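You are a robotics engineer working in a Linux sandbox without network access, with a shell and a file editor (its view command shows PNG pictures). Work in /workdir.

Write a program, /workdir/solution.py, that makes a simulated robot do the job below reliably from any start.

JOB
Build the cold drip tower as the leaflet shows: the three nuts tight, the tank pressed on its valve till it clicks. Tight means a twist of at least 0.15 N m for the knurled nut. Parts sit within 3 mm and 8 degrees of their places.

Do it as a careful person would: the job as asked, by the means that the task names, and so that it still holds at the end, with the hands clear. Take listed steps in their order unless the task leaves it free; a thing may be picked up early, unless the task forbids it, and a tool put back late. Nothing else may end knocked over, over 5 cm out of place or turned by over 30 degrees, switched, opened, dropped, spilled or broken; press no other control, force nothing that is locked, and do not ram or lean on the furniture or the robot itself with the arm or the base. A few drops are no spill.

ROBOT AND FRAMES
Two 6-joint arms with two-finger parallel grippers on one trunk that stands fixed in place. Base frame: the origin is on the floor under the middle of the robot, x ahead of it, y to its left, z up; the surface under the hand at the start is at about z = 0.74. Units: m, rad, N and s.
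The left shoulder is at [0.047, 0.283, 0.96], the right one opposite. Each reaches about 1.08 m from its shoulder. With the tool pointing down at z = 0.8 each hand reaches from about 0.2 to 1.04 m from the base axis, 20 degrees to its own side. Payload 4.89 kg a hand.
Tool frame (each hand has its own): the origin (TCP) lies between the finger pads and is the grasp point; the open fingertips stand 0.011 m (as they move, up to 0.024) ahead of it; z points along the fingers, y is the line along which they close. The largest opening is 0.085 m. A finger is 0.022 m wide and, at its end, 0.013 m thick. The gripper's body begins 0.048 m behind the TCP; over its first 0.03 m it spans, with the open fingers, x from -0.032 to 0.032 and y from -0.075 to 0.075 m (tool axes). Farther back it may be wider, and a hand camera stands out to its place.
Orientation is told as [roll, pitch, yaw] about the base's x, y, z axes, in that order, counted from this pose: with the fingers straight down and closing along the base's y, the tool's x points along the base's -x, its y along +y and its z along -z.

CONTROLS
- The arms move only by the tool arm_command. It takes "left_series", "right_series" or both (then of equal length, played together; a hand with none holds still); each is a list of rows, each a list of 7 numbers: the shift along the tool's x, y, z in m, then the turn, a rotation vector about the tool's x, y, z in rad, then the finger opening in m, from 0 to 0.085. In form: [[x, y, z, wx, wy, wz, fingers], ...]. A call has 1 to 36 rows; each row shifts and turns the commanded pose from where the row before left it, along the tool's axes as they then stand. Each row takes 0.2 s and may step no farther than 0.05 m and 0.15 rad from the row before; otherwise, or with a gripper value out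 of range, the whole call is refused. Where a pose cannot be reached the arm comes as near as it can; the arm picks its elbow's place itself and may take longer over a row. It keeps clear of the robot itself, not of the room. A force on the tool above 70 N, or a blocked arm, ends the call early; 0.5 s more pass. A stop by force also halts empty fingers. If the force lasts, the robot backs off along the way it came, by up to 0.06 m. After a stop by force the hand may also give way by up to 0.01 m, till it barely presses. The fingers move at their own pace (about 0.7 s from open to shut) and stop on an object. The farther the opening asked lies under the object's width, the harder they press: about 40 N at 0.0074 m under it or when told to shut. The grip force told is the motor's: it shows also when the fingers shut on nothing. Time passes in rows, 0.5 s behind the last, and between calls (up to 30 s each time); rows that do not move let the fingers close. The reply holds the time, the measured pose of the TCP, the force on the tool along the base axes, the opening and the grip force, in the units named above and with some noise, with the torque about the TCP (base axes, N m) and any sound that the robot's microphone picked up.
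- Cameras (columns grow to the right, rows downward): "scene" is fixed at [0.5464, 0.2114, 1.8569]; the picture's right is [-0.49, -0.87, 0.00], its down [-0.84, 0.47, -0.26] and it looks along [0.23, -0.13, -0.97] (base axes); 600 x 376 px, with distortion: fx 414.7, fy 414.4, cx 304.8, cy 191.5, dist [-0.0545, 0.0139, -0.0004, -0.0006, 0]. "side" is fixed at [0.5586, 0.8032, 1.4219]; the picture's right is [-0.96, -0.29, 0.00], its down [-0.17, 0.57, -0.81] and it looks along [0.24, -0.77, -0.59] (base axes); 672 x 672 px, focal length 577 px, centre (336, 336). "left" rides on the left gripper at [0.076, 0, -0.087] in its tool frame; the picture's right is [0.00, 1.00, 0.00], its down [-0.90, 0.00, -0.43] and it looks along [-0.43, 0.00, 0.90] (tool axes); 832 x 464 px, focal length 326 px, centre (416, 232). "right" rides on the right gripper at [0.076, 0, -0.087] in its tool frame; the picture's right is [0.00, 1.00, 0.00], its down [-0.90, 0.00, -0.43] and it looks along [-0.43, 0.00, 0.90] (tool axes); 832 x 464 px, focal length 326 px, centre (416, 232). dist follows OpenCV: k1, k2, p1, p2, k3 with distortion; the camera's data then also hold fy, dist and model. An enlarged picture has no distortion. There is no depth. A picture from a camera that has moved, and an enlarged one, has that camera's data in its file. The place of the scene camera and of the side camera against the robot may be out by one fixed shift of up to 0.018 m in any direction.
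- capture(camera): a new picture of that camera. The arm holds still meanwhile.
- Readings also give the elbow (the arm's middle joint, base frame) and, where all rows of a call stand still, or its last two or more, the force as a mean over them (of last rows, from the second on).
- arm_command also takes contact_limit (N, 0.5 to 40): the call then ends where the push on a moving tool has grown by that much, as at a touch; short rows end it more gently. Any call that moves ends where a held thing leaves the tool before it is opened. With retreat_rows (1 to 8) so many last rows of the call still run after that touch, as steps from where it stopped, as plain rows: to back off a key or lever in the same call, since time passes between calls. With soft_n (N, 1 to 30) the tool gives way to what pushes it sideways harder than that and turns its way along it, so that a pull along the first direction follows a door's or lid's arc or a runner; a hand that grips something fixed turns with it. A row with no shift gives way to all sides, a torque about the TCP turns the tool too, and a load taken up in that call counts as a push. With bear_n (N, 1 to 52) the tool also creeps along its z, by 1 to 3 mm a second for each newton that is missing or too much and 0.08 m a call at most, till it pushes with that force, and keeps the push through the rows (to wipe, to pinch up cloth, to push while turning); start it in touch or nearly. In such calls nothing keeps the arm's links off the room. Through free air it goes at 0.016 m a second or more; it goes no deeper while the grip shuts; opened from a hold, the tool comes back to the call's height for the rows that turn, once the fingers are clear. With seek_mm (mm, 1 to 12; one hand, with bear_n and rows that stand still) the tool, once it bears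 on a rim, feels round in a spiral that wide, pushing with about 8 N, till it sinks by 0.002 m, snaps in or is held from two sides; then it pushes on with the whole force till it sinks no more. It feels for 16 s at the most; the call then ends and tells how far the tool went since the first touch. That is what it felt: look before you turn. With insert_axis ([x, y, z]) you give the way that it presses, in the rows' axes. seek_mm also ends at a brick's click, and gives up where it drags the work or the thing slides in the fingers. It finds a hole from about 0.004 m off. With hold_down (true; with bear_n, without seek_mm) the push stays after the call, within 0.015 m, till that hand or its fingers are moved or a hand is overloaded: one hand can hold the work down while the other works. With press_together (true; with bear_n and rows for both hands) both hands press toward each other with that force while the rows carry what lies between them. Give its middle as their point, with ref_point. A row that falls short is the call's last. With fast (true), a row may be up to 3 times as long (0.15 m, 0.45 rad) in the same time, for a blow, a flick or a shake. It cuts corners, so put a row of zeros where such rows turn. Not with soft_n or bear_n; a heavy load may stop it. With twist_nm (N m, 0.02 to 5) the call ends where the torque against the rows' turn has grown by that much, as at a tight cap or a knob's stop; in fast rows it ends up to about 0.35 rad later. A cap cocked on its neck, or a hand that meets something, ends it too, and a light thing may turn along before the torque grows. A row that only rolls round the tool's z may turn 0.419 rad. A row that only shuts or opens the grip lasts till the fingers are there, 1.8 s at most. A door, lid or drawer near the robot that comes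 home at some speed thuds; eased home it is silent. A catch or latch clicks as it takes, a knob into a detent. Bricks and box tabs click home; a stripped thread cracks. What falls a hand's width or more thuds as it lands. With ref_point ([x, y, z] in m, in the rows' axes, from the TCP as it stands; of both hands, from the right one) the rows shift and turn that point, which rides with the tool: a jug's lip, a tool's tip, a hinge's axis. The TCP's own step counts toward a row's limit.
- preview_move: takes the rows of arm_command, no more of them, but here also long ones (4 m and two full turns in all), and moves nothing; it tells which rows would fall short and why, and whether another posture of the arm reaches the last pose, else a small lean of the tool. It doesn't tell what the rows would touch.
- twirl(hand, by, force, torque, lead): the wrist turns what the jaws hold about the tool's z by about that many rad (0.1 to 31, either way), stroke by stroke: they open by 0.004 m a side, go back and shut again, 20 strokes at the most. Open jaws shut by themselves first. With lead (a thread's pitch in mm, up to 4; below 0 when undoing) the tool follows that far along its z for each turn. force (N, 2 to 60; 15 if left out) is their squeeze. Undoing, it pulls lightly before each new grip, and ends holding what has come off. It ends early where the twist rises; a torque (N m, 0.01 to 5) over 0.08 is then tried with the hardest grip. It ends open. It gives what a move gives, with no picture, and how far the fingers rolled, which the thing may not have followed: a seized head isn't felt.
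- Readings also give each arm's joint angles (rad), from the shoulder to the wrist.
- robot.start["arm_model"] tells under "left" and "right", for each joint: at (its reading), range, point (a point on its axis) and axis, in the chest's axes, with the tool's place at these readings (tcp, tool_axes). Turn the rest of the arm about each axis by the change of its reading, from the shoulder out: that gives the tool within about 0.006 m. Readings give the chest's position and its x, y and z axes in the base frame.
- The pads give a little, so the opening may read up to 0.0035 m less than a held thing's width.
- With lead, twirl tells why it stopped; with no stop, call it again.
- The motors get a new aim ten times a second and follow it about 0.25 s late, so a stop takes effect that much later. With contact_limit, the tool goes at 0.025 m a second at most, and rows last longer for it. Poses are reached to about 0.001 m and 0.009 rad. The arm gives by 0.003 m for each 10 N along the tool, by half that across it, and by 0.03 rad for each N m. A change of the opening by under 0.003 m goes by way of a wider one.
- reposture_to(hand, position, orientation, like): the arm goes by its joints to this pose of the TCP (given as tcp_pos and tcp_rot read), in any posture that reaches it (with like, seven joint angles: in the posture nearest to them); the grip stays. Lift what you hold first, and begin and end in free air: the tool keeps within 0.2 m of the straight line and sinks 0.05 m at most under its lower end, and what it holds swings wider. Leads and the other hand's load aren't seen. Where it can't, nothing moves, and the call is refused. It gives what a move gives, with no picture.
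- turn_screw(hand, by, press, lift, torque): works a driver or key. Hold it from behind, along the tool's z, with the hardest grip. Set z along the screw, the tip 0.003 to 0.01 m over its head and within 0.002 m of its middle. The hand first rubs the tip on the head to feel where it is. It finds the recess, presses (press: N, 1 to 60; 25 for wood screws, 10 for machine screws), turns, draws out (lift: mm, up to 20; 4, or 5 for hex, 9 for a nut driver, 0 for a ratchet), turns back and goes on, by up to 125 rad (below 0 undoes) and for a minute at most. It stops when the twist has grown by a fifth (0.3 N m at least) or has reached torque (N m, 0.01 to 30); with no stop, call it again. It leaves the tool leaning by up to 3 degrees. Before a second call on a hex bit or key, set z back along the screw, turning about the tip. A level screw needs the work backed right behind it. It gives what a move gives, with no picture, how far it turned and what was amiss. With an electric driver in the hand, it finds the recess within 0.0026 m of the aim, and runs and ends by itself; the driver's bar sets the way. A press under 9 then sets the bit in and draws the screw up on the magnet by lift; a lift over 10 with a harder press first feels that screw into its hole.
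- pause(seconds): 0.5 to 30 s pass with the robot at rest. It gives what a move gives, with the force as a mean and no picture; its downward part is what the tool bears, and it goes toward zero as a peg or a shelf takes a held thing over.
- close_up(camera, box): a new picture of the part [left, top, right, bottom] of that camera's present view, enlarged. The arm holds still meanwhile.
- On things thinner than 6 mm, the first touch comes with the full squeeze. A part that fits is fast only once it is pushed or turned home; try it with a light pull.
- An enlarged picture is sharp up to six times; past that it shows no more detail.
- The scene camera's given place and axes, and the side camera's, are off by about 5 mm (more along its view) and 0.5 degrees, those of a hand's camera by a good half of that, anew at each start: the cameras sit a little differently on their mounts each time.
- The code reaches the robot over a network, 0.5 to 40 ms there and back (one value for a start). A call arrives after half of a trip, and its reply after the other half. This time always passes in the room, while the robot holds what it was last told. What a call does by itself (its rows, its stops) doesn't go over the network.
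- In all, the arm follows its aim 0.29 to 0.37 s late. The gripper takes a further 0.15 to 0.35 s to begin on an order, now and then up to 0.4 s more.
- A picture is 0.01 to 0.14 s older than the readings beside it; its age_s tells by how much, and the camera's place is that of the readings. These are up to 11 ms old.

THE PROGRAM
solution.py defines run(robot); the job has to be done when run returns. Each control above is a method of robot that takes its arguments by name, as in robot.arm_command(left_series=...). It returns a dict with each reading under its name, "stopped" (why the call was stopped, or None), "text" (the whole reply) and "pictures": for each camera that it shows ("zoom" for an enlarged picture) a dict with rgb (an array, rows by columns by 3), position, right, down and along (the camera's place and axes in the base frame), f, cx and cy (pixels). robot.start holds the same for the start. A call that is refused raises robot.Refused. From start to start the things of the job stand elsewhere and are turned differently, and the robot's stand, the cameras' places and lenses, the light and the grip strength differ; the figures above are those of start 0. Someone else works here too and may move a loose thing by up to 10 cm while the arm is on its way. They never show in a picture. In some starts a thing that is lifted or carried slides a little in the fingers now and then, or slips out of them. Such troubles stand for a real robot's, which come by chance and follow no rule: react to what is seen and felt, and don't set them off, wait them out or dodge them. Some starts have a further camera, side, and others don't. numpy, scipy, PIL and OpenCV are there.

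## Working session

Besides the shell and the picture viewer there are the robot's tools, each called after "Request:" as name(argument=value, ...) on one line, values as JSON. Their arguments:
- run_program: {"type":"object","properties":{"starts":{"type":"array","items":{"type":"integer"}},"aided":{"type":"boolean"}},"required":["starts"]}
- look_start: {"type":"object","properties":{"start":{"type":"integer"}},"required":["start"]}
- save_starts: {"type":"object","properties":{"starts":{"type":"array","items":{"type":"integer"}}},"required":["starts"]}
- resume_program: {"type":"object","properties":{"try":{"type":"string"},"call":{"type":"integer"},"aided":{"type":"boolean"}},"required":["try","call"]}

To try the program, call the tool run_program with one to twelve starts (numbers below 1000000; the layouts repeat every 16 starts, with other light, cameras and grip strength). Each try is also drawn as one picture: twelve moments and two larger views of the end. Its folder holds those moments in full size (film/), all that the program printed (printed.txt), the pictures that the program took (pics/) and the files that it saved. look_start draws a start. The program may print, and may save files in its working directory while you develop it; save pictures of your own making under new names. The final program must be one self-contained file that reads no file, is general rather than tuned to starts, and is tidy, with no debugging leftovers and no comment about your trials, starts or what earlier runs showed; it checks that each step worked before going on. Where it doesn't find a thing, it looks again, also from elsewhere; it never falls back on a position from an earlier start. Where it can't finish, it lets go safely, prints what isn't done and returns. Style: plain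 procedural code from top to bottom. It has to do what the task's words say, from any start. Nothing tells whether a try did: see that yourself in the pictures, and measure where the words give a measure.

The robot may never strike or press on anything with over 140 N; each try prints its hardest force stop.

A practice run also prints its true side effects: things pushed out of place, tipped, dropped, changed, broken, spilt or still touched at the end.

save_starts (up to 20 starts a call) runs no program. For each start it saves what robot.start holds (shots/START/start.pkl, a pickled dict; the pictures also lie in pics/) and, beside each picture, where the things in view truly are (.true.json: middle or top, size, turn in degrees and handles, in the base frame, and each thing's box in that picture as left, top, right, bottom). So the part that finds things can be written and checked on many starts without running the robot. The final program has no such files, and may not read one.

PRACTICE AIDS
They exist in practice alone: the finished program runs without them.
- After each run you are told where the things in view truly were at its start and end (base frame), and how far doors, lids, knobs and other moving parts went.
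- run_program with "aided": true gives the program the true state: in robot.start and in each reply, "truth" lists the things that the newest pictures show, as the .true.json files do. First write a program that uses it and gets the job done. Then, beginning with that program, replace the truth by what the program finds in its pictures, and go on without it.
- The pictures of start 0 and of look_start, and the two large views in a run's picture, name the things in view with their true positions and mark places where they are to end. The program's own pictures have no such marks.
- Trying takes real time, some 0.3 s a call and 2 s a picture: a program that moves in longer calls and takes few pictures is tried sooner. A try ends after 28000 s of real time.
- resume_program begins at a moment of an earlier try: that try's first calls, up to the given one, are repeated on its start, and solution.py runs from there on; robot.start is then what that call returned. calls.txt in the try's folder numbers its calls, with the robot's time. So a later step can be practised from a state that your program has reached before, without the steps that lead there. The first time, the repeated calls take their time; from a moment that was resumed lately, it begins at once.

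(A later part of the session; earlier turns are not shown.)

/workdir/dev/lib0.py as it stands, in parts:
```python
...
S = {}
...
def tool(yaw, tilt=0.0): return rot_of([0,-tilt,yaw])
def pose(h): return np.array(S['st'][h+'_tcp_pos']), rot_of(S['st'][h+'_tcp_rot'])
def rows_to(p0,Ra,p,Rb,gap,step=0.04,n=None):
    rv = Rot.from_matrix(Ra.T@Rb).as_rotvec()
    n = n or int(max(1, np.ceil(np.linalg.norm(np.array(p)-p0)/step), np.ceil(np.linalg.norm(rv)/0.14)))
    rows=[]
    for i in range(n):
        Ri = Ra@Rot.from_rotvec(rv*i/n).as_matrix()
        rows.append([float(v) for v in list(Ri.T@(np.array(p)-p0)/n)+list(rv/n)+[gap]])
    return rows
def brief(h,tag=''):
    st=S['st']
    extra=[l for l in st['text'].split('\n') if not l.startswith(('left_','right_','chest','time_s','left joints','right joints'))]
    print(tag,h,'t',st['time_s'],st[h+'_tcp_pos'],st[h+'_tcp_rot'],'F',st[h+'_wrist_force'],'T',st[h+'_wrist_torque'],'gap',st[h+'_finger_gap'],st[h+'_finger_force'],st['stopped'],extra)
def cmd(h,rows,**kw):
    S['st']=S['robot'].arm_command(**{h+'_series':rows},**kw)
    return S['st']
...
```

View /workdir/pics/m1.png

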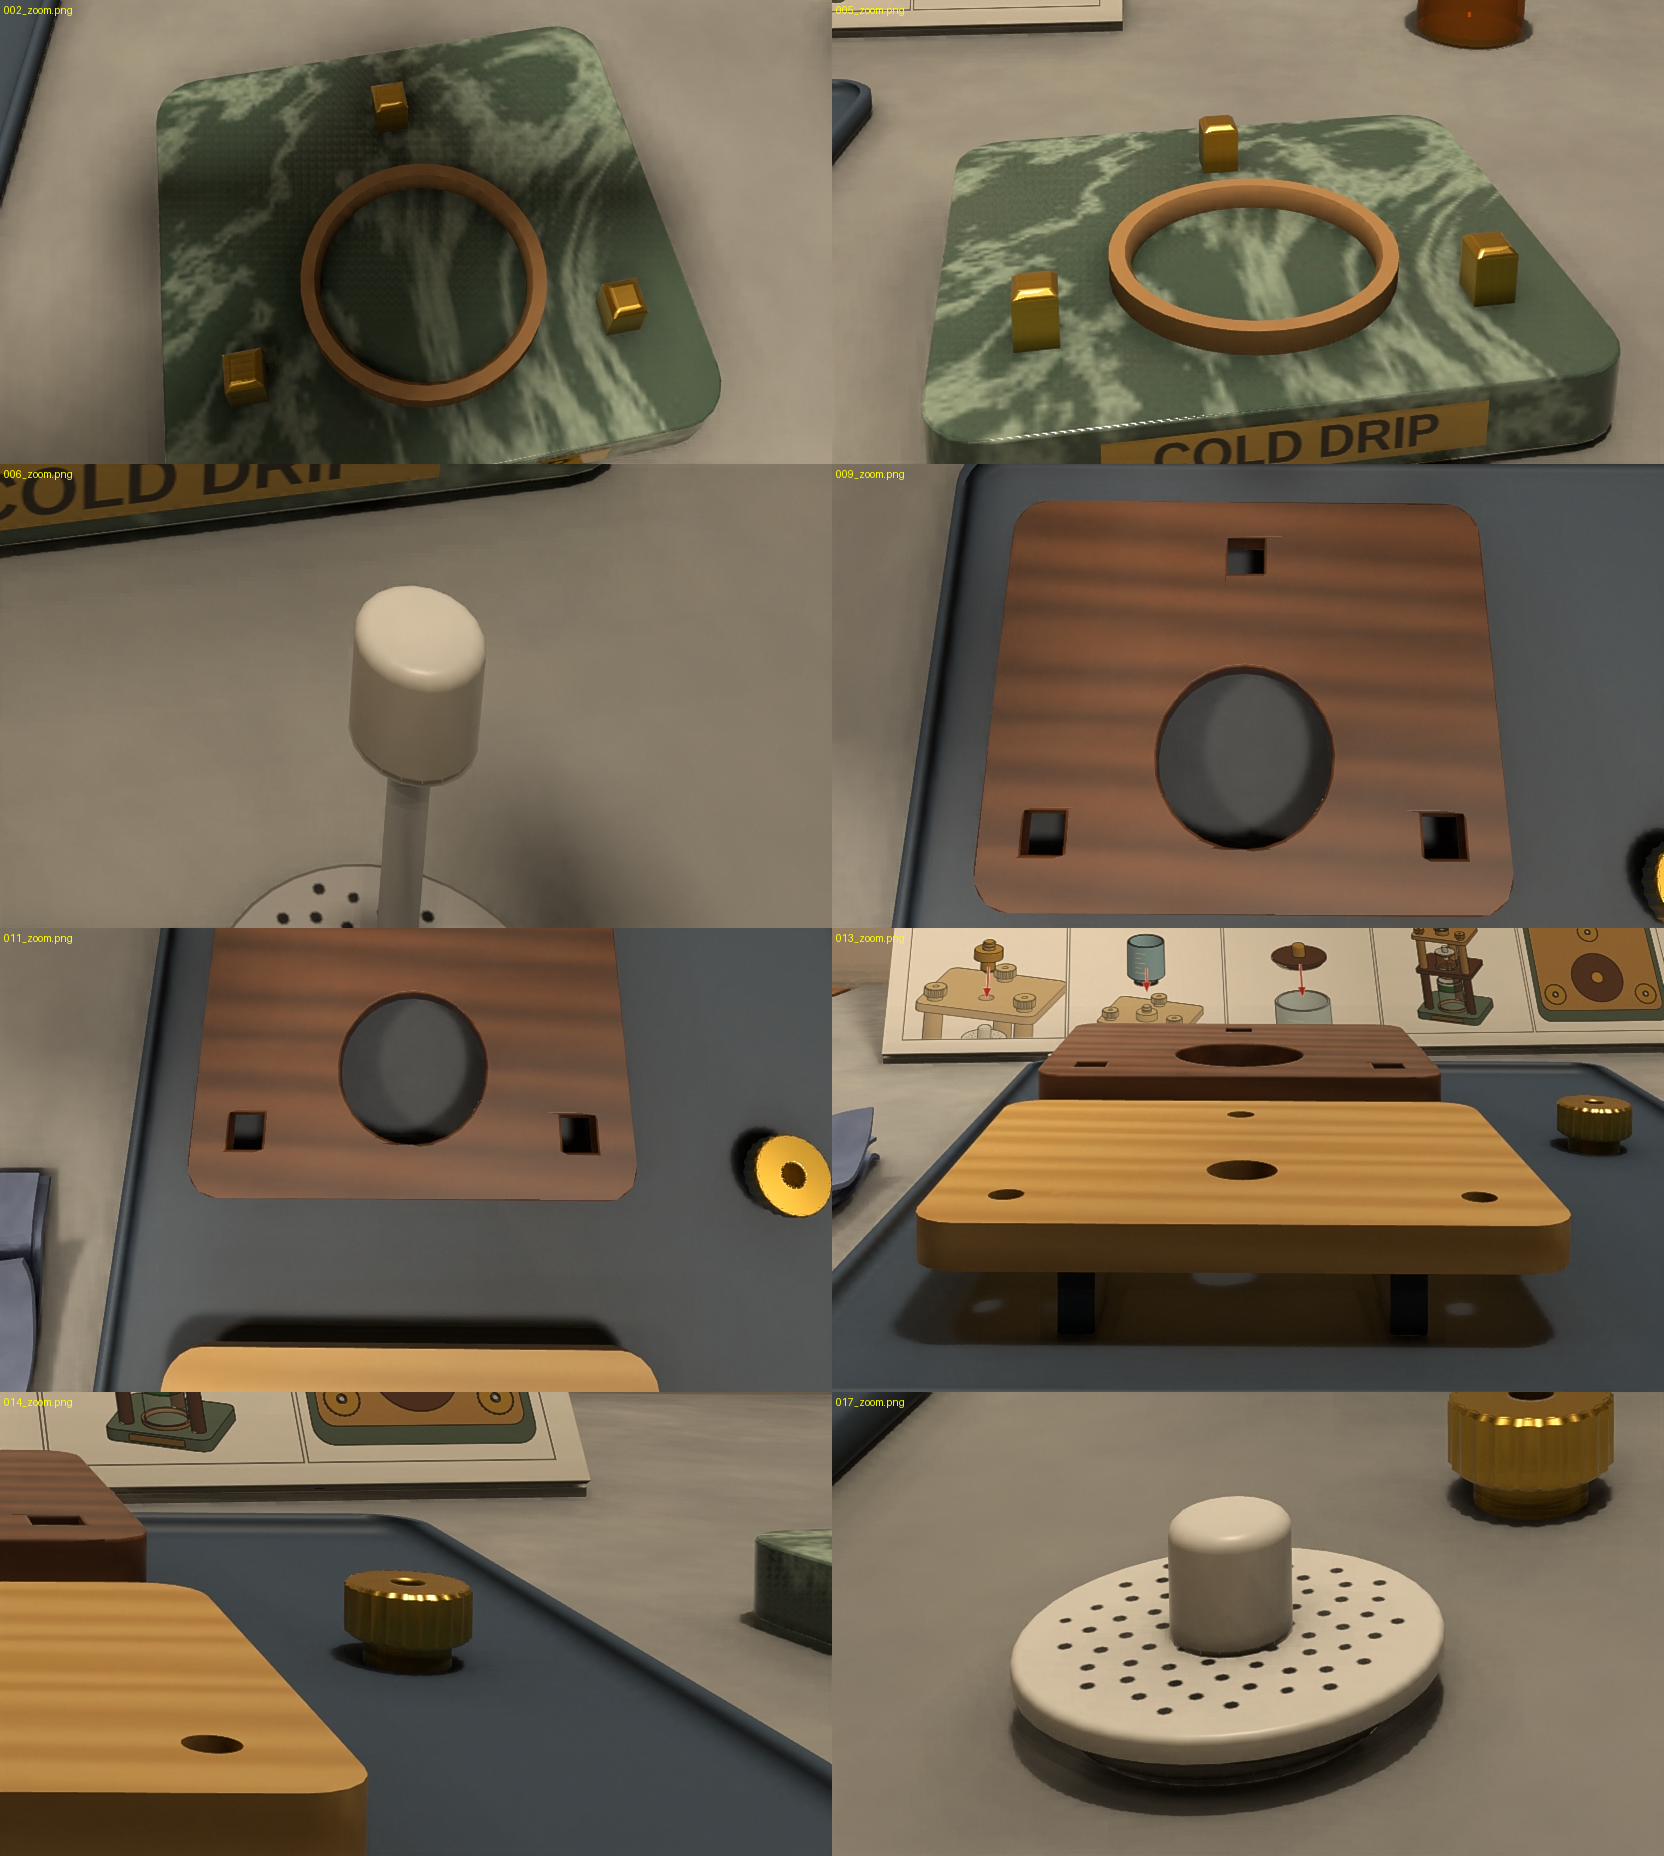

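View /workdir/pics/m2.png

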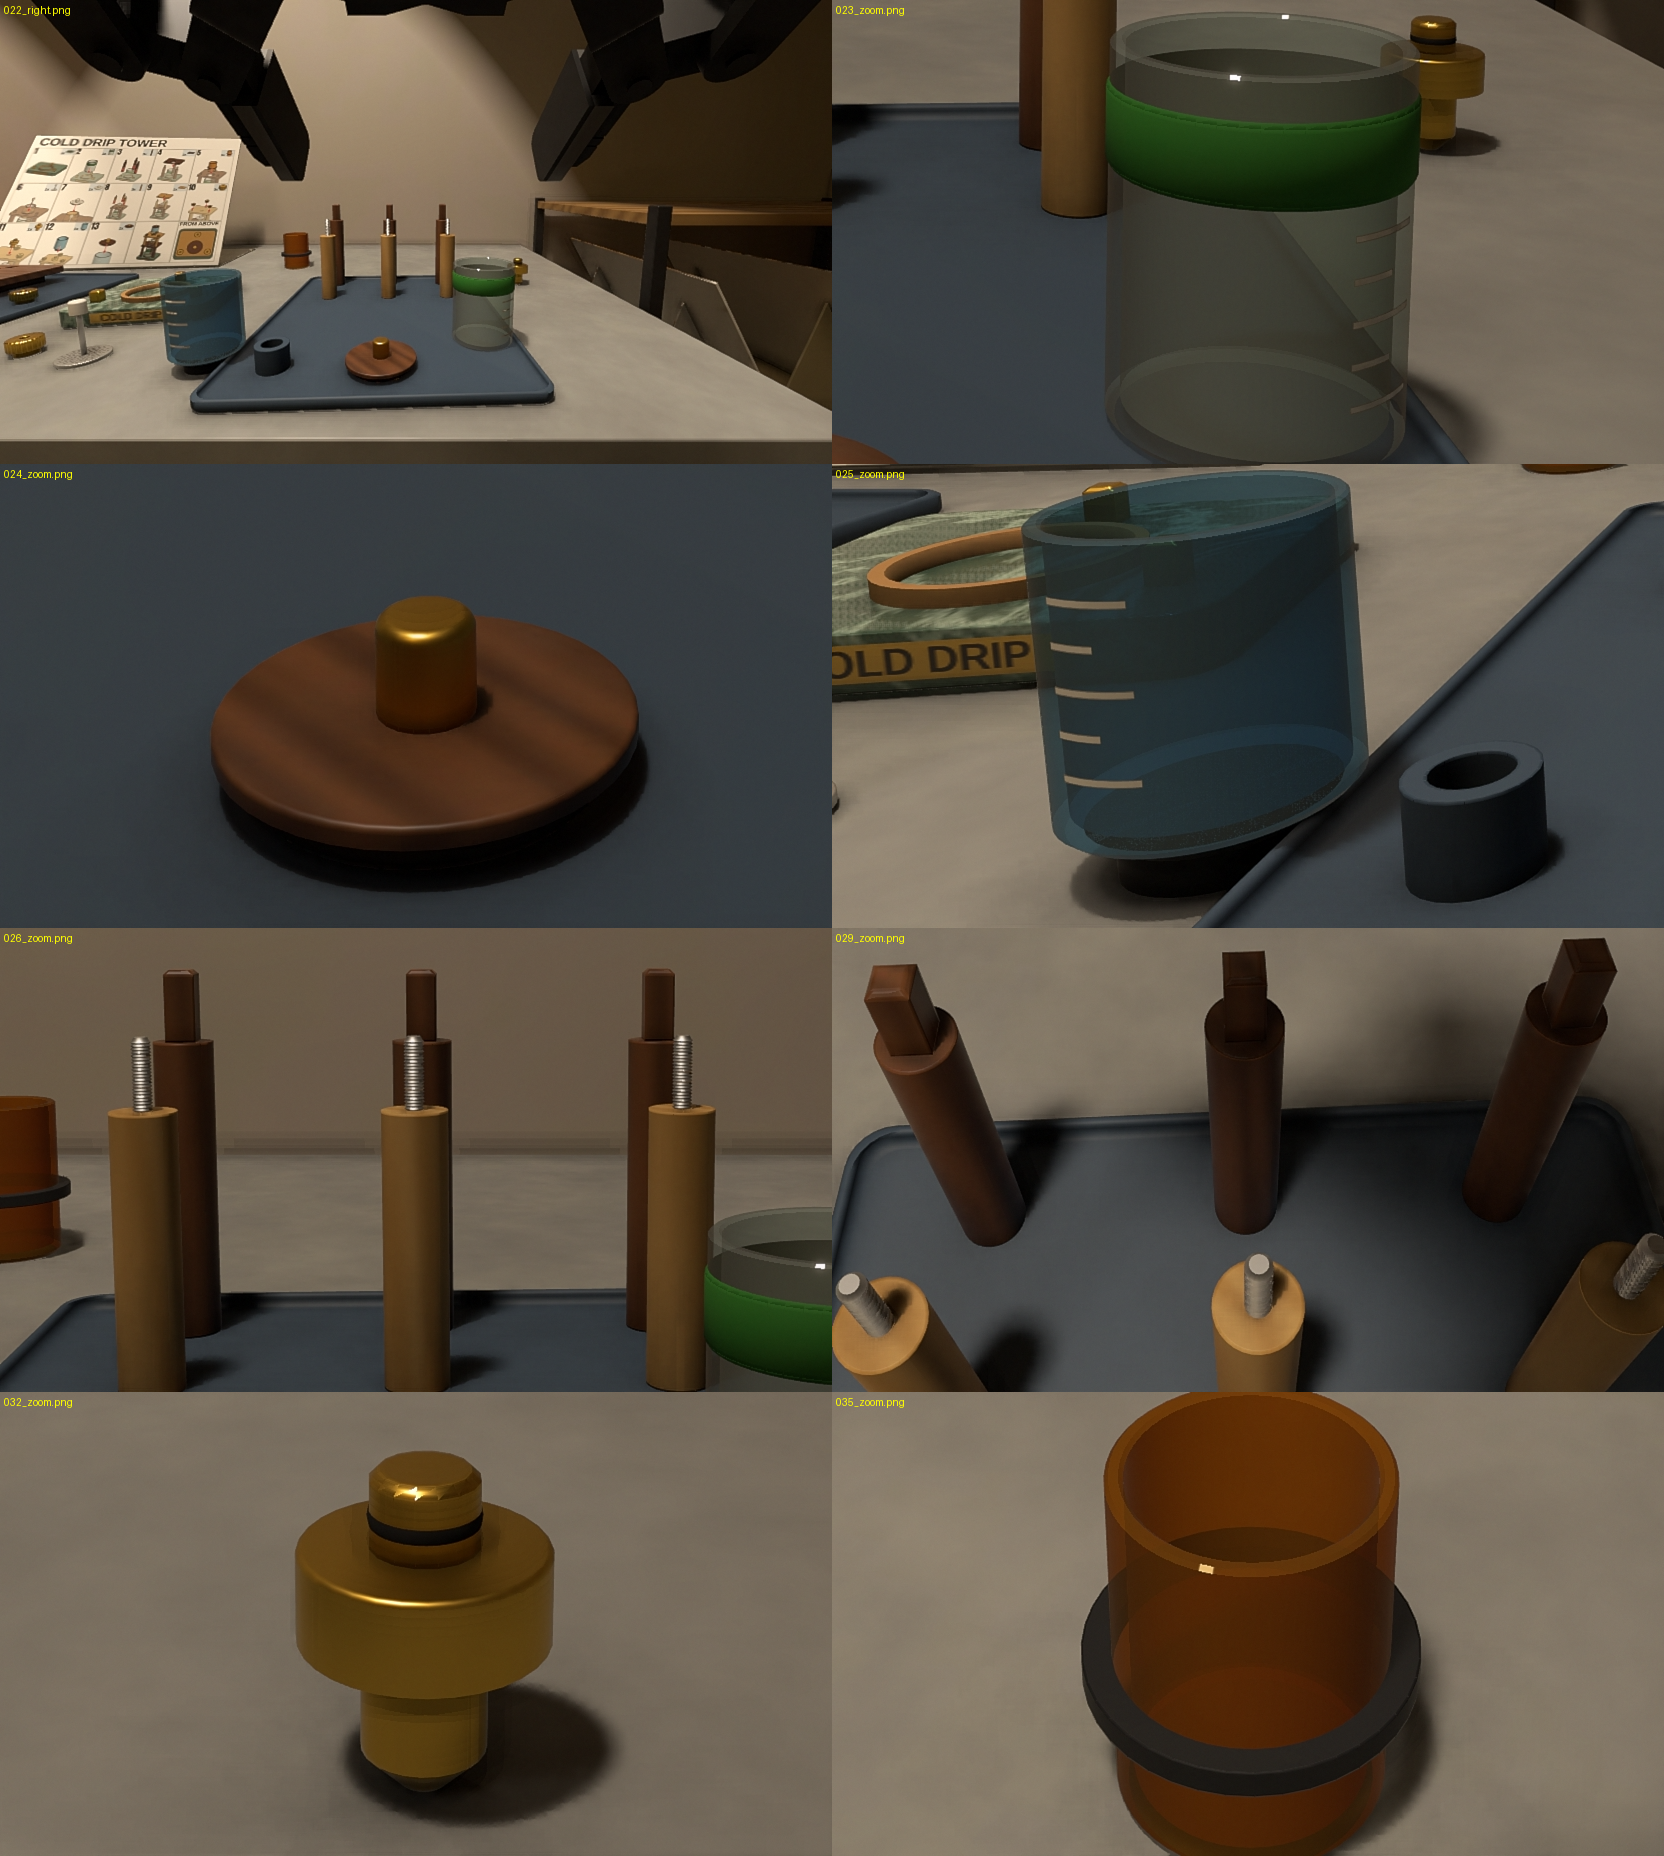

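```bash
cd /workdir; cat > dev/e2.py <<'EOF'
def run(robot):
    S['robot']=robot; S['st']=robot.start
    h='left'
    pc,Rc=pose(h)
    def err(tag):
        p,R=pose(h)
        print(tag,S['st']['time_s'],np.round((p-pc)*1000,1),np.round(Rot.from_matrix(R@Rc.T).as_rotvec()*1000,1))
    def go(p,R,step=0.04,hold=0,gap=0.085):
        nonlocal pc,Rc
        cmd(h,rows_to(pc,Rc,p,R,gap,step)+[[0,0,0,0,0,0,gap]]*hold); pc,Rc=np.array(p),R
        err('go')
    t=time.time()
    for p,R in (([0.75,0.1,0.95],tool(0,0)),([0.6,0.3,1.0],tool(0.5,0.5)),([0.75,0.1,0.95],tool(0,0))):
        go(p,R)
        for i in range(4):
            S['st']=robot.pause(seconds=0.5); err('  pause')
        cmd(h,[[0,0,0,0,0,0,0.085]]*3); err('  zeros')
        cmd(h,[[0,0,0,0,0,0,0.085]]*3); err('  zeros')
    print('real',time.time()-t)
    for d in ([0.0005,0,0],[0.0005,0,0],[-0.001,0,0],[0,0.0005,0],[0,0.0005,0],[0,-0.001,0],[0,0,0.0005],[0,0,-0.0005],[0,0,-0.02],[0,0,0.02],[0.02,0,0],[-0.02,0,0]):
        print(d); go(pc+d,Rc,step=0.004)
    for i in range(4):
        go(pc+[0,0,-0.03],Rc,step=0.01,hold=2); go(pc+[0,0,0.03],Rc,step=0.01,hold=2)
    print('real',time.time()-t)
    print(robot.preview_move(left_series=rows_to(pc,Rc,[1.0,0,1.0],Rc,0.085))['text'])
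    for g in (0.06,0.03,0.01,0.0,0.02,0.021,0.085):
        cmd(h,[[0,0,0,0,0,0,g]]); brief(h,str(g))
EOF
cat dev/lib0.py dev/e2.py > solution.py
```

```text
(no output)
```

Request:
run_program(starts=[0], aided=true)

```text
start 0: the program ran to its end; ended at 67 s after 49 calls; force stops 0; side effects: none; picture: runs/005_start0/film.png
truly, at the start (base frame, m): tower base middle [0.834, 0.031, 0.757], turned -79.0 degrees; dark leg middle [0.91, -0.179, 0.807], turned -88.0 degrees; pale leg middle [0.848, -0.181, 0.798], turned -88.0 degrees; dark leg middle [0.914, -0.258, 0.807], turned -88.0 degrees; pale leg middle [0.852, -0.261, 0.798], turned -88.0 degrees; dark leg middle [0.917, -0.338, 0.807], turned -88.0 degrees; pale leg middle [0.855, -0.341, 0.798], turned -88.0 degrees; dark deck middle [0.875, 0.33, 0.766], turned -90.0 degrees; pale deck middle [0.725, 0.33, 0.766], turned -90.0 degrees; coffee carafe middle [0.726, -0.363, 0.783], turned -49.0 degrees; filter cup middle [1.045, -0.066, 0.773], turned -162.0 degrees; filter sieve middle [0.695, -0.001, 0.767], turned -128.0 degrees; shower plate middle [0.64, 0.092, 0.751], turned 161.0 degrees; drip valve middle [0.93, -0.461, 0.761], turned -33.0 degrees; tank lid middle [0.675, -0.27, 0.756], turned 45.0 degrees; knurled nut middle [0.827, 0.209, 0.753], turned 39.0 degrees
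truly, at the end (base frame, m): tower base middle [0.834, 0.031, 0.757], turned -79.0 degrees; dark leg middle [0.91, -0.179, 0.807], turned -88.0 degrees; pale leg middle [0.848, -0.181, 0.798], turned -88.0 degrees; dark leg middle [0.914, -0.258, 0.807], turned -88.0 degrees; pale leg middle [0.852, -0.261, 0.798], turned -88.0 degrees; dark leg middle [0.917, -0.338, 0.807], turned -88.0 degrees; pale leg middle [0.855, -0.341, 0.798], turned -88.0 degrees; dark deck middle [0.875, 0.33, 0.766], turned -90.0 degrees; pale deck middle [0.725, 0.33, 0.766], turned -90.0 degrees; coffee carafe middle [0.726, -0.363, 0.783], turned -49.0 degrees; filter cup middle [1.045, -0.066, 0.773], turned -162.0 degrees; filter sieve middle [0.695, -0.001, 0.767], turned -128.0 degrees; shower plate middle [0.64, 0.092, 0.751], turned 161.0 degrees; drip valve middle [0.93, -0.461, 0.761], turned -33.0 degrees; tank lid middle [0.675, -0.27, 0.756], turned 45.0 degrees; knurled nut middle [0.827, 0.209, 0.753], turned 39.0 degrees
6 -0. ]
  pause 16.1 [ 0.1 -0.8  1.5] [ 0.6  2.6 -0. ]
  zeros 18.1 [-0.7 -0.3  1.5] [ 0.6  2.6 -0. ]
  zeros 19.4 [-0.8 -0.3  1.6] [ 0.6  2.6 -0. ]
go 21.4 [-1.5 -0.4 -0.3] [5. 0. 0.]
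  pause 22.5 [-1.5 -0.5 -0.5] [ 3. -4.  2.]
  pause 23.5 [-1.5 -0.5 -0.5] [ 3. -4.  2.]
  pause 24.5 [-1.5 -0.5 -0.5] [ 3. -4.  2.]
  pause 25.5 [-1.5 -0.5 -0.5] [ 3. -4.  2.]
  zeros 26.8 [-1.5 -0.5 -0.5] [ 3. -4.  2.]
  zeros 28.0 [-1.5 -0.5 -0.5] [ 3. -4.  2.]
real 29.71523094177246
[0.0005, 0, 0]
go 28.9 [-0.6 -0.1  0.4] [ 3. -4.  2.]
[0.0005, 0, 0]
go 29.7 [-1.2 -0.1  0.5] [ 3. -4.  0.]
[-0.001, 0, 0]
go 30.5 [-0.1 -0.1  0.4] [ 3. -4.  2.]
[0, 0.0005, 0]
go 31.4 [-0.9 -0.2  0.7] [ 3. -4.  2.]
[0, 0.0005, 0]
go 32.2 [-0.4  0.2  0.7] [ 3. -4.  2.]
[0, -0.001, 0]
go 33.0 [-1.   0.3  0.6] [ 3. -4.  2.]
[0, 0, 0.0005]
go 33.9 [-1.   0.4  0.1] [ 3. -4.  2.]
[0, 0, -0.0005]
go 34.7 [-1.   0.4  0.6] [ 3. -4.  2.]
[0, 0, -0.02]
go 36.6 [-0.6  0.   0.9] [ 3. -4.  0.]
[0, 0, 0.02]
go 38.4 [-0.6  0.  -0.1] [ 3. -4.  2.]
[0.02, 0, 0]
go 40.2 [-1.3 -0.5  0.3] [ 3. -2.  2.]
[-0.02, 0, 0]
go 42.1 [0.  0.  0.1] [ 3. -4.  2.]
go 43.9 [-0.2  0.   0.7] [ 3. -4.  2.]
go 45.8 [-0.5 -0.2 -0.2] [ 3. -4.  2.]
go 47.6 [-0.3 -0.3  0.3] [ 3. -4.  0.]
go 49.4 [ 0.1 -0.3 -0.1] [ 3. -4.  2.]
go 51.3 [ 0.  -0.4  1.5] [ 3. -4.  2.]
go 53.1 [-0.8  0.2  0.4] [ 3. -4.  2.]
go 55.0 [-1.   0.1  1.1] [ 3. -4.  2.]
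go 56.8 [-1.   0.   1.2] [ 3. -4.  2.]
real 64.56934714317322
left hand would fall short: row 4, 5, 6, 7 (row 4: joint 3 at its end (1 is at the shoulder); short by 0.027 m and 0.0 rad; no clear posture reaches the last pose from here)
0.06 left t 58.3 [0.7491, 0.1, 0.9512] [-0.004, 0.002, 0.002] F [-0.5, 0.4, 0.8] T [0.02, 0.04, 0.0] gap 0.0605 0.1 None []
0.03 left t 59.7 [0.7491, 0.1, 0.9512] [-0.004, 0.002, 0.002] F [-0.7, 0.2, -0.5] T [-0.02, -0.02, 0.02] gap 0.0305 0.0 None []
0.01 left t 61.1 [0.749, 0.1, 0.9512] [-0.004, 0.002, 0.002] F [0.4, -1.0, 0.3] T [-0.01, -0.01, 0.01] gap 0.0104 0.1 None []
0.0 left t 62.4 [0.7491, 0.1, 0.9512] [-0.004, 0.002, 0.002] F [-0.2, 0.4, -0.1] T [-0.02, -0.01, 0.01] gap 0.0 29.8 None []
0.02 left t 63.6 [0.7491, 0.1, 0.9513] [-0.004, 0.002, 0.002] F [-0.3, -0.6, 0.8] T [0.01, -0.03, -0.01] gap 0.02 0.1 None []
0.021 left t 65.2 [0.7491, 0.1, 0.9513] [-0.004, 0.002, 0.002] F [0.0, 0.5, -0.1] T [0.01, 0.01, 0.0] gap 0.021 0.1 None []
0.085 left t 67.0 [0.7491, 0.1, 0.9513] [-0.005, 0.002, 0.002] F [0.4, 0.1, -1.0] T [-0.02, 0.03, 0.0] gap 0.0851 0.1 None []
```

```bash
cd /workdir; cat $(ls -d runs/* | tail -1)/printed.txt
```

```text
go 2.5 [1.2 1.6 0.4] [0. 2. 0.]
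  pause 3.5 [1.2 1.6 0.3] [0. 0. 0.]
  pause 4.5 [1.2 1.6 0.4] [0. 0. 0.]
  pause 5.5 [1.2 1.6 0.4] [0. 0. 0.]
  pause 6.6 [1.2 1.6 0.4] [0. 0. 0.]
  zeros 7.8 [1.2 1.6 0.4] [0. 0. 0.]
  zeros 9.0 [1.2 1.6 0.4] [0. 0. 0.]
go 11.9 [-0.4 -0.5  1.6] [ 0.6  2.6 -0. ]
  pause 13.0 [ 0.1 -0.8  1.5] [ 0.6  2.6 -0. ]
  pause 14.0 [ 0.1 -0.8  1.5] [ 0.6  2.6 -0. ]
  pause 15.0 [ 0.1 -0.8  1.5] [ 0.6  2.6 -0. ]
  pause 16.1 [ 0.1 -0.8  1.5] [ 0.6  2.6 -0. ]
  zeros 18.1 [-0.7 -0.3  1.5] [ 0.6  2.6 -0. ]
  zeros 19.4 [-0.8 -0.3  1.6] [ 0.6  2.6 -0. ]
go 21.4 [-1.5 -0.4 -0.3] [5. 0. 0.]
  pause 22.5 [-1.5 -0.5 -0.5] [ 3. -4.  2.]
  pause 23.5 [-1.5 -0.5 -0.5] [ 3. -4.  2.]
  pause 24.5 [-1.5 -0.5 -0.5] [ 3. -4.  2.]
  pause 25.5 [-1.5 -0.5 -0.5] [ 3. -4.  2.]
  zeros 26.8 [-1.5 -0.5 -0.5] [ 3. -4.  2.]
  zeros 28.0 [-1.5 -0.5 -0.5] [ 3. -4.  2.]
real 29.71523094177246
[0.0005, 0, 0]
go 28.9 [-0.6 -0.1  0.4] [ 3. -4.  2.]
[0.0005, 0, 0]
go 29.7 [-1.2 -0.1  0.5] [ 3. -4.  0.]
[-0.001, 0, 0]
go 30.5 [-0.1 -0.1  0.4] [ 3. -4.  2.]
[0, 0.0005, 0]
go 31.4 [-0.9 -0.2  0.7] [ 3. -4.  2.]
[0, 0.0005, 0]
go 32.2 [-0.4  0.2  0.7] [ 3. -4.  2.]
[0, -0.001, 0]
go 33.0 [-1.   0.3  0.6] [ 3. -4.  2.]
[0, 0, 0.0005]
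go 33.9 [-1.   0.4  0.1] [ 3. -4.  2.]
[0, 0, -0.0005]
go 34.7 [-1.   0.4  0.6] [ 3. -4.  2.]
[0, 0, -0.02]
go 36.6 [-0.6  0.   0.9] [ 3. -4.  0.]
[0, 0, 0.02]
go 38.4 [-0.6  0.  -0.1] [ 3. -4.  2.]
[0.02, 0, 0]
go 40.2 [-1.3 -0.5  0.3] [ 3. -2.  2.]
[-0.02, 0, 0]
go 42.1 [0.  0.  0.1] [ 3. -4.  2.]
go 43.9 [-0.2  0.   0.7] [ 3. -4.  2.]
go 45.8 [-0.5 -0.2 -0.2] [ 3. -4.  2.]
go 47.6 [-0.3 -0.3  0.3] [ 3. -4.  0.]
go 49.4 [ 0.1 -0.3 -0.1] [ 3. -4.  2.]
go 51.3 [ 0.  -0.4  1.5] [ 3. -4.  2.]
go 53.1 [-0.8  0.2  0.4] [ 3. -4.  2.]
go 55.0 [-1.   0.1  1.1] [ 3. -4.  2.]
go 56.8 [-1.   0.   1.2] [ 3. -4.  2.]
real 64.56934714317322
left hand would fall short: row 4, 5, 6, 7 (row 4: joint 3 at its end (1 is at the shoulder); short by 0.027 m and 0.0 rad; no clear posture reaches the last pose from here)
0.06 left t 58.3 [0.7491, 0.1, 0.9512] [-0.004, 0.002, 0.002] F [-0.5, 0.4, 0.8] T [0.02, 0.04, 0.0] gap 0.0605 0.1 None []
0.03 left t 59.7 [0.7491, 0.1, 0.9512] [-0.004, 0.002, 0.002] F [-0.7, 0.2, -0.5] T [-0.02, -0.02, 0.02] gap 0.0305 0.0 None []
0.01 left t 61.1 [0.749, 0.1, 0.9512] [-0.004, 0.002, 0.002] F [0.4, -1.0, 0.3] T [-0.01, -0.01, 0.01] gap 0.0104 0.1 None []
0.0 left t 62.4 [0.7491, 0.1, 0.9512] [-0.004, 0.002, 0.002] F [-0.2, 0.4, -0.1] T [-0.02, -0.01, 0.01] gap 0.0 29.8 None []
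0.02 left t 63.6 [0.7491, 0.1, 0.9513] [-0.004, 0.002, 0.002] F [-0.3, -0.6, 0.8] T [0.01, -0.03, -0.01] gap 0.02 0.1 None []
0.021 left t 65.2 [0.7491, 0.1, 0.9513] [-0.004, 0.002, 0.002] F [0.0, 0.5, -0.1] T [0.01, 0.01, 0.0] gap 0.021 0.1 None []
0.085 left t 67.0 [0.7491, 0.1, 0.9513] [-0.005, 0.002, 0.002] F [0.4, 0.1, -1.0] T [-0.02, 0.03, 0.0] gap 0.0851 0.1 None []
```

```bash
cd /workdir; cat > dev/lib1.py <<'EOF'
import numpy as np, pickle, time
from scipy.spatial.transform import Rotation as Rot
R0 = np.diag([-1.0, 1.0, -1.0])
Z = np.array([0,0,1.0])
S = {}
AIM={}; GAP={}
L='left'; Rr='right'
SIDE={'left':1,'right':-1}
CAM_P=np.array([0.0767,0,-0.0863]); CAM_R=np.array([[0,1,0],[-0.9027,0,-0.4304],[-0.4304,0,0.9027]]).T
def rot_of(rpy): return Rot.from_euler('xyz', rpy).as_matrix() @ R0
def rv(v): return Rot.from_rotvec(v).as_matrix()
def tool(yaw, tilt=0.0, spin=0.0): return rot_of([0,-tilt,yaw])@rv([0,0,spin])
def pose(h): return np.array(S['st'][h+'_tcp_pos']), rot_of(S['st'][h+'_tcp_rot'])
def begin(robot):
    S['robot']=robot; S['st']=robot.start
    for h in SIDE: AIM[h]=pose(h); GAP[h]=0.085
def reach(h,p,R):
    m=np.array([1,SIDE[h],1.]); z=R[:,2]*m
    w=np.array(p)*m-0.242*z-np.array([0.06,0.42,0.96])
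    phi=np.arctan2(w[1],w[0])+np.arcsin(0.134/np.hypot(w[0],w[1]))
    u=np.array([np.cos(phi),np.sin(phi),0]); n=np.array([-u[1],u[0],0])
    d=np.cross(z,n); d/=np.linalg.norm(d); P=w-0.1*d
    return np.hypot(P@u,P[2])
def rows_to(p0,Ra,p,Rb,gap,step=0.04,n=None,turn=0.14):
    w = Rot.from_matrix(Ra.T@Rb).as_rotvec()
    n = n or int(max(1, np.ceil(np.linalg.norm(np.array(p)-p0)/step), np.ceil(np.linalg.norm(w)/turn)))
    rows=[]
    for i in range(n):
        Ri = Ra@rv(w*i/n)
        rows.append([float(v) for v in list(Ri.T@(np.array(p)-p0)/n)+list(w/n)+[gap]])
    return rows
def brief(h,tag=''):
    st=S['st']
    extra=[l for l in st['text'].split('\n') if not l.startswith(('left_','right_','chest','time_s','left joints','right joints'))]
    p,R=pose(h)
    print(tag,h,'t',st['time_s'],st[h+'_tcp_pos'],'err',np.round((p-AIM[h][0])*1000,1),np.round(Rot.from_matrix(R@AIM[h][1].T).as_rotvec()*1000),'F',st[h+'_wrist_force'],'T',st[h+'_wrist_torque'],'gap',st[h+'_finger_gap'],st[h+'_finger_force'],st['stopped'],extra)
def cmd(h,rows,**kw):
    S['st']=S['robot'].arm_command(**{h+'_series':rows},**kw)
    return S['st']
def move(h,p,R=None,gap=None,step=0.045,hold=0,turn=0.145,**kw):
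    p0,Ra=AIM[h]
    R=Ra if R is None else R
    if gap is not None: GAP[h]=gap
    rows=rows_to(p0,Ra,p,R,GAP[h],step,turn=turn)+[[0,0,0,0,0,0,GAP[h]]]*hold
    for i in range(0,len(rows),36): cmd(h,rows[i:i+36],**kw)
    AIM[h]=(np.array(p,float),R)
    brief(h,'move '+str(np.round(p,4))+' r%.3f'%reach(h,p,R))
def move2(goals,hold=0):
    n=max(len(rows_to(*AIM[h],*goals[h],0,0.045,turn=0.145)) for h in goals)
    S['st']=S['robot'].arm_command(**{h+'_series':rows_to(*AIM[h],*goals[h],GAP[h],n=n)+[[0,0,0,0,0,0,GAP[h]]]*hold for h in goals})
    for h in goals:
        AIM[h]=(np.array(goals[h][0],float),goals[h][1]); brief(h,'move2')
def grip(h,gap):
    GAP[h]=gap; cmd(h,[[0,0,0,0,0,0,gap]]); brief(h,'grip %.4f'%gap)
def settle(h,p,n=3,tol=0.0003):
    for i in range(n):
        e=np.array(p)-pose(h)[0]
        if np.linalg.norm(e)<tol: break
        move(h,AIM[h][0]+0.8*e)
def zoom(h,P,mag,cam=None):
    p,R=pose(h)
    v=(R@CAM_R).T@(np.array(P)-p-R@CAM_P); u=416+326.4*v[0]/v[2]; w=232+326.4*v[1]/v[2]
    W=832/mag; H=464/mag
    l=np.clip(u-W/2,0,832-W); t=np.clip(w-H/2,0,464-H)
    return S['robot'].close_up(camera=h,box=[int(l),int(t),int(l+W),int(t+H)])['pictures']['zoom']
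def view_pose(P,yaw,tilt,dist,off=0.25):
    R=tool(yaw,tilt)
    a=R@CAM_R@np.array([0,-off,1]); a/=np.linalg.norm(a)
    return np.array(P)-a*dist-R@CAM_P,R
def truth(name,st=None):
    st=st or S['robot'].start
    t=st['truth']
    if isinstance(t,dict): t=t['things']
    return [x for x in t if x['name']==name]
EOF
cat > dev/e3.py <<'EOF'
def run(robot):
    begin(robot)
    t0=time.time()
    b=np.array(truth('tower base')[0]['centre']); b[2]=0.762
    move2({h:([0.68,0.27*s,1.08],tool(0,0)) for h,s in SIDE.items()},hold=1)
    for h in SIDE: robot.capture(camera=h)
    move2({h:([0.82,0.27*s,1.08],tool(0,0.3)) for h,s in SIDE.items()},hold=1)
    for h in SIDE: robot.capture(camera=h)
    for h,s in SIDE.items():
        o='left' if h=='right' else 'right'
        first=True
        for yaw,tilt,dist in ((-1.5*s,0.3,0.27),(-0.4*s,0.7,0.30),(0.6*s,0.15,0.27)):
            while reach(h,*view_pose(b,yaw,tilt,dist))>0.79 and tilt<1.0:
                tilt+=0.05; dist+=0.005; yaw+=0.05*(-0.4*s-yaw)
            g={h:view_pose(b,yaw,tilt,dist)}
            if first: g[o]=([0.6,-0.35*s,1.08],tool(0,0))
            first=False
            move2(g,hold=2)
            zoom(h,b,2.4*dist/0.27)
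    print('real',time.time()-t0)
EOF
cat dev/lib1.py dev/e3.py > solution.py
```

```text
(no output)
```

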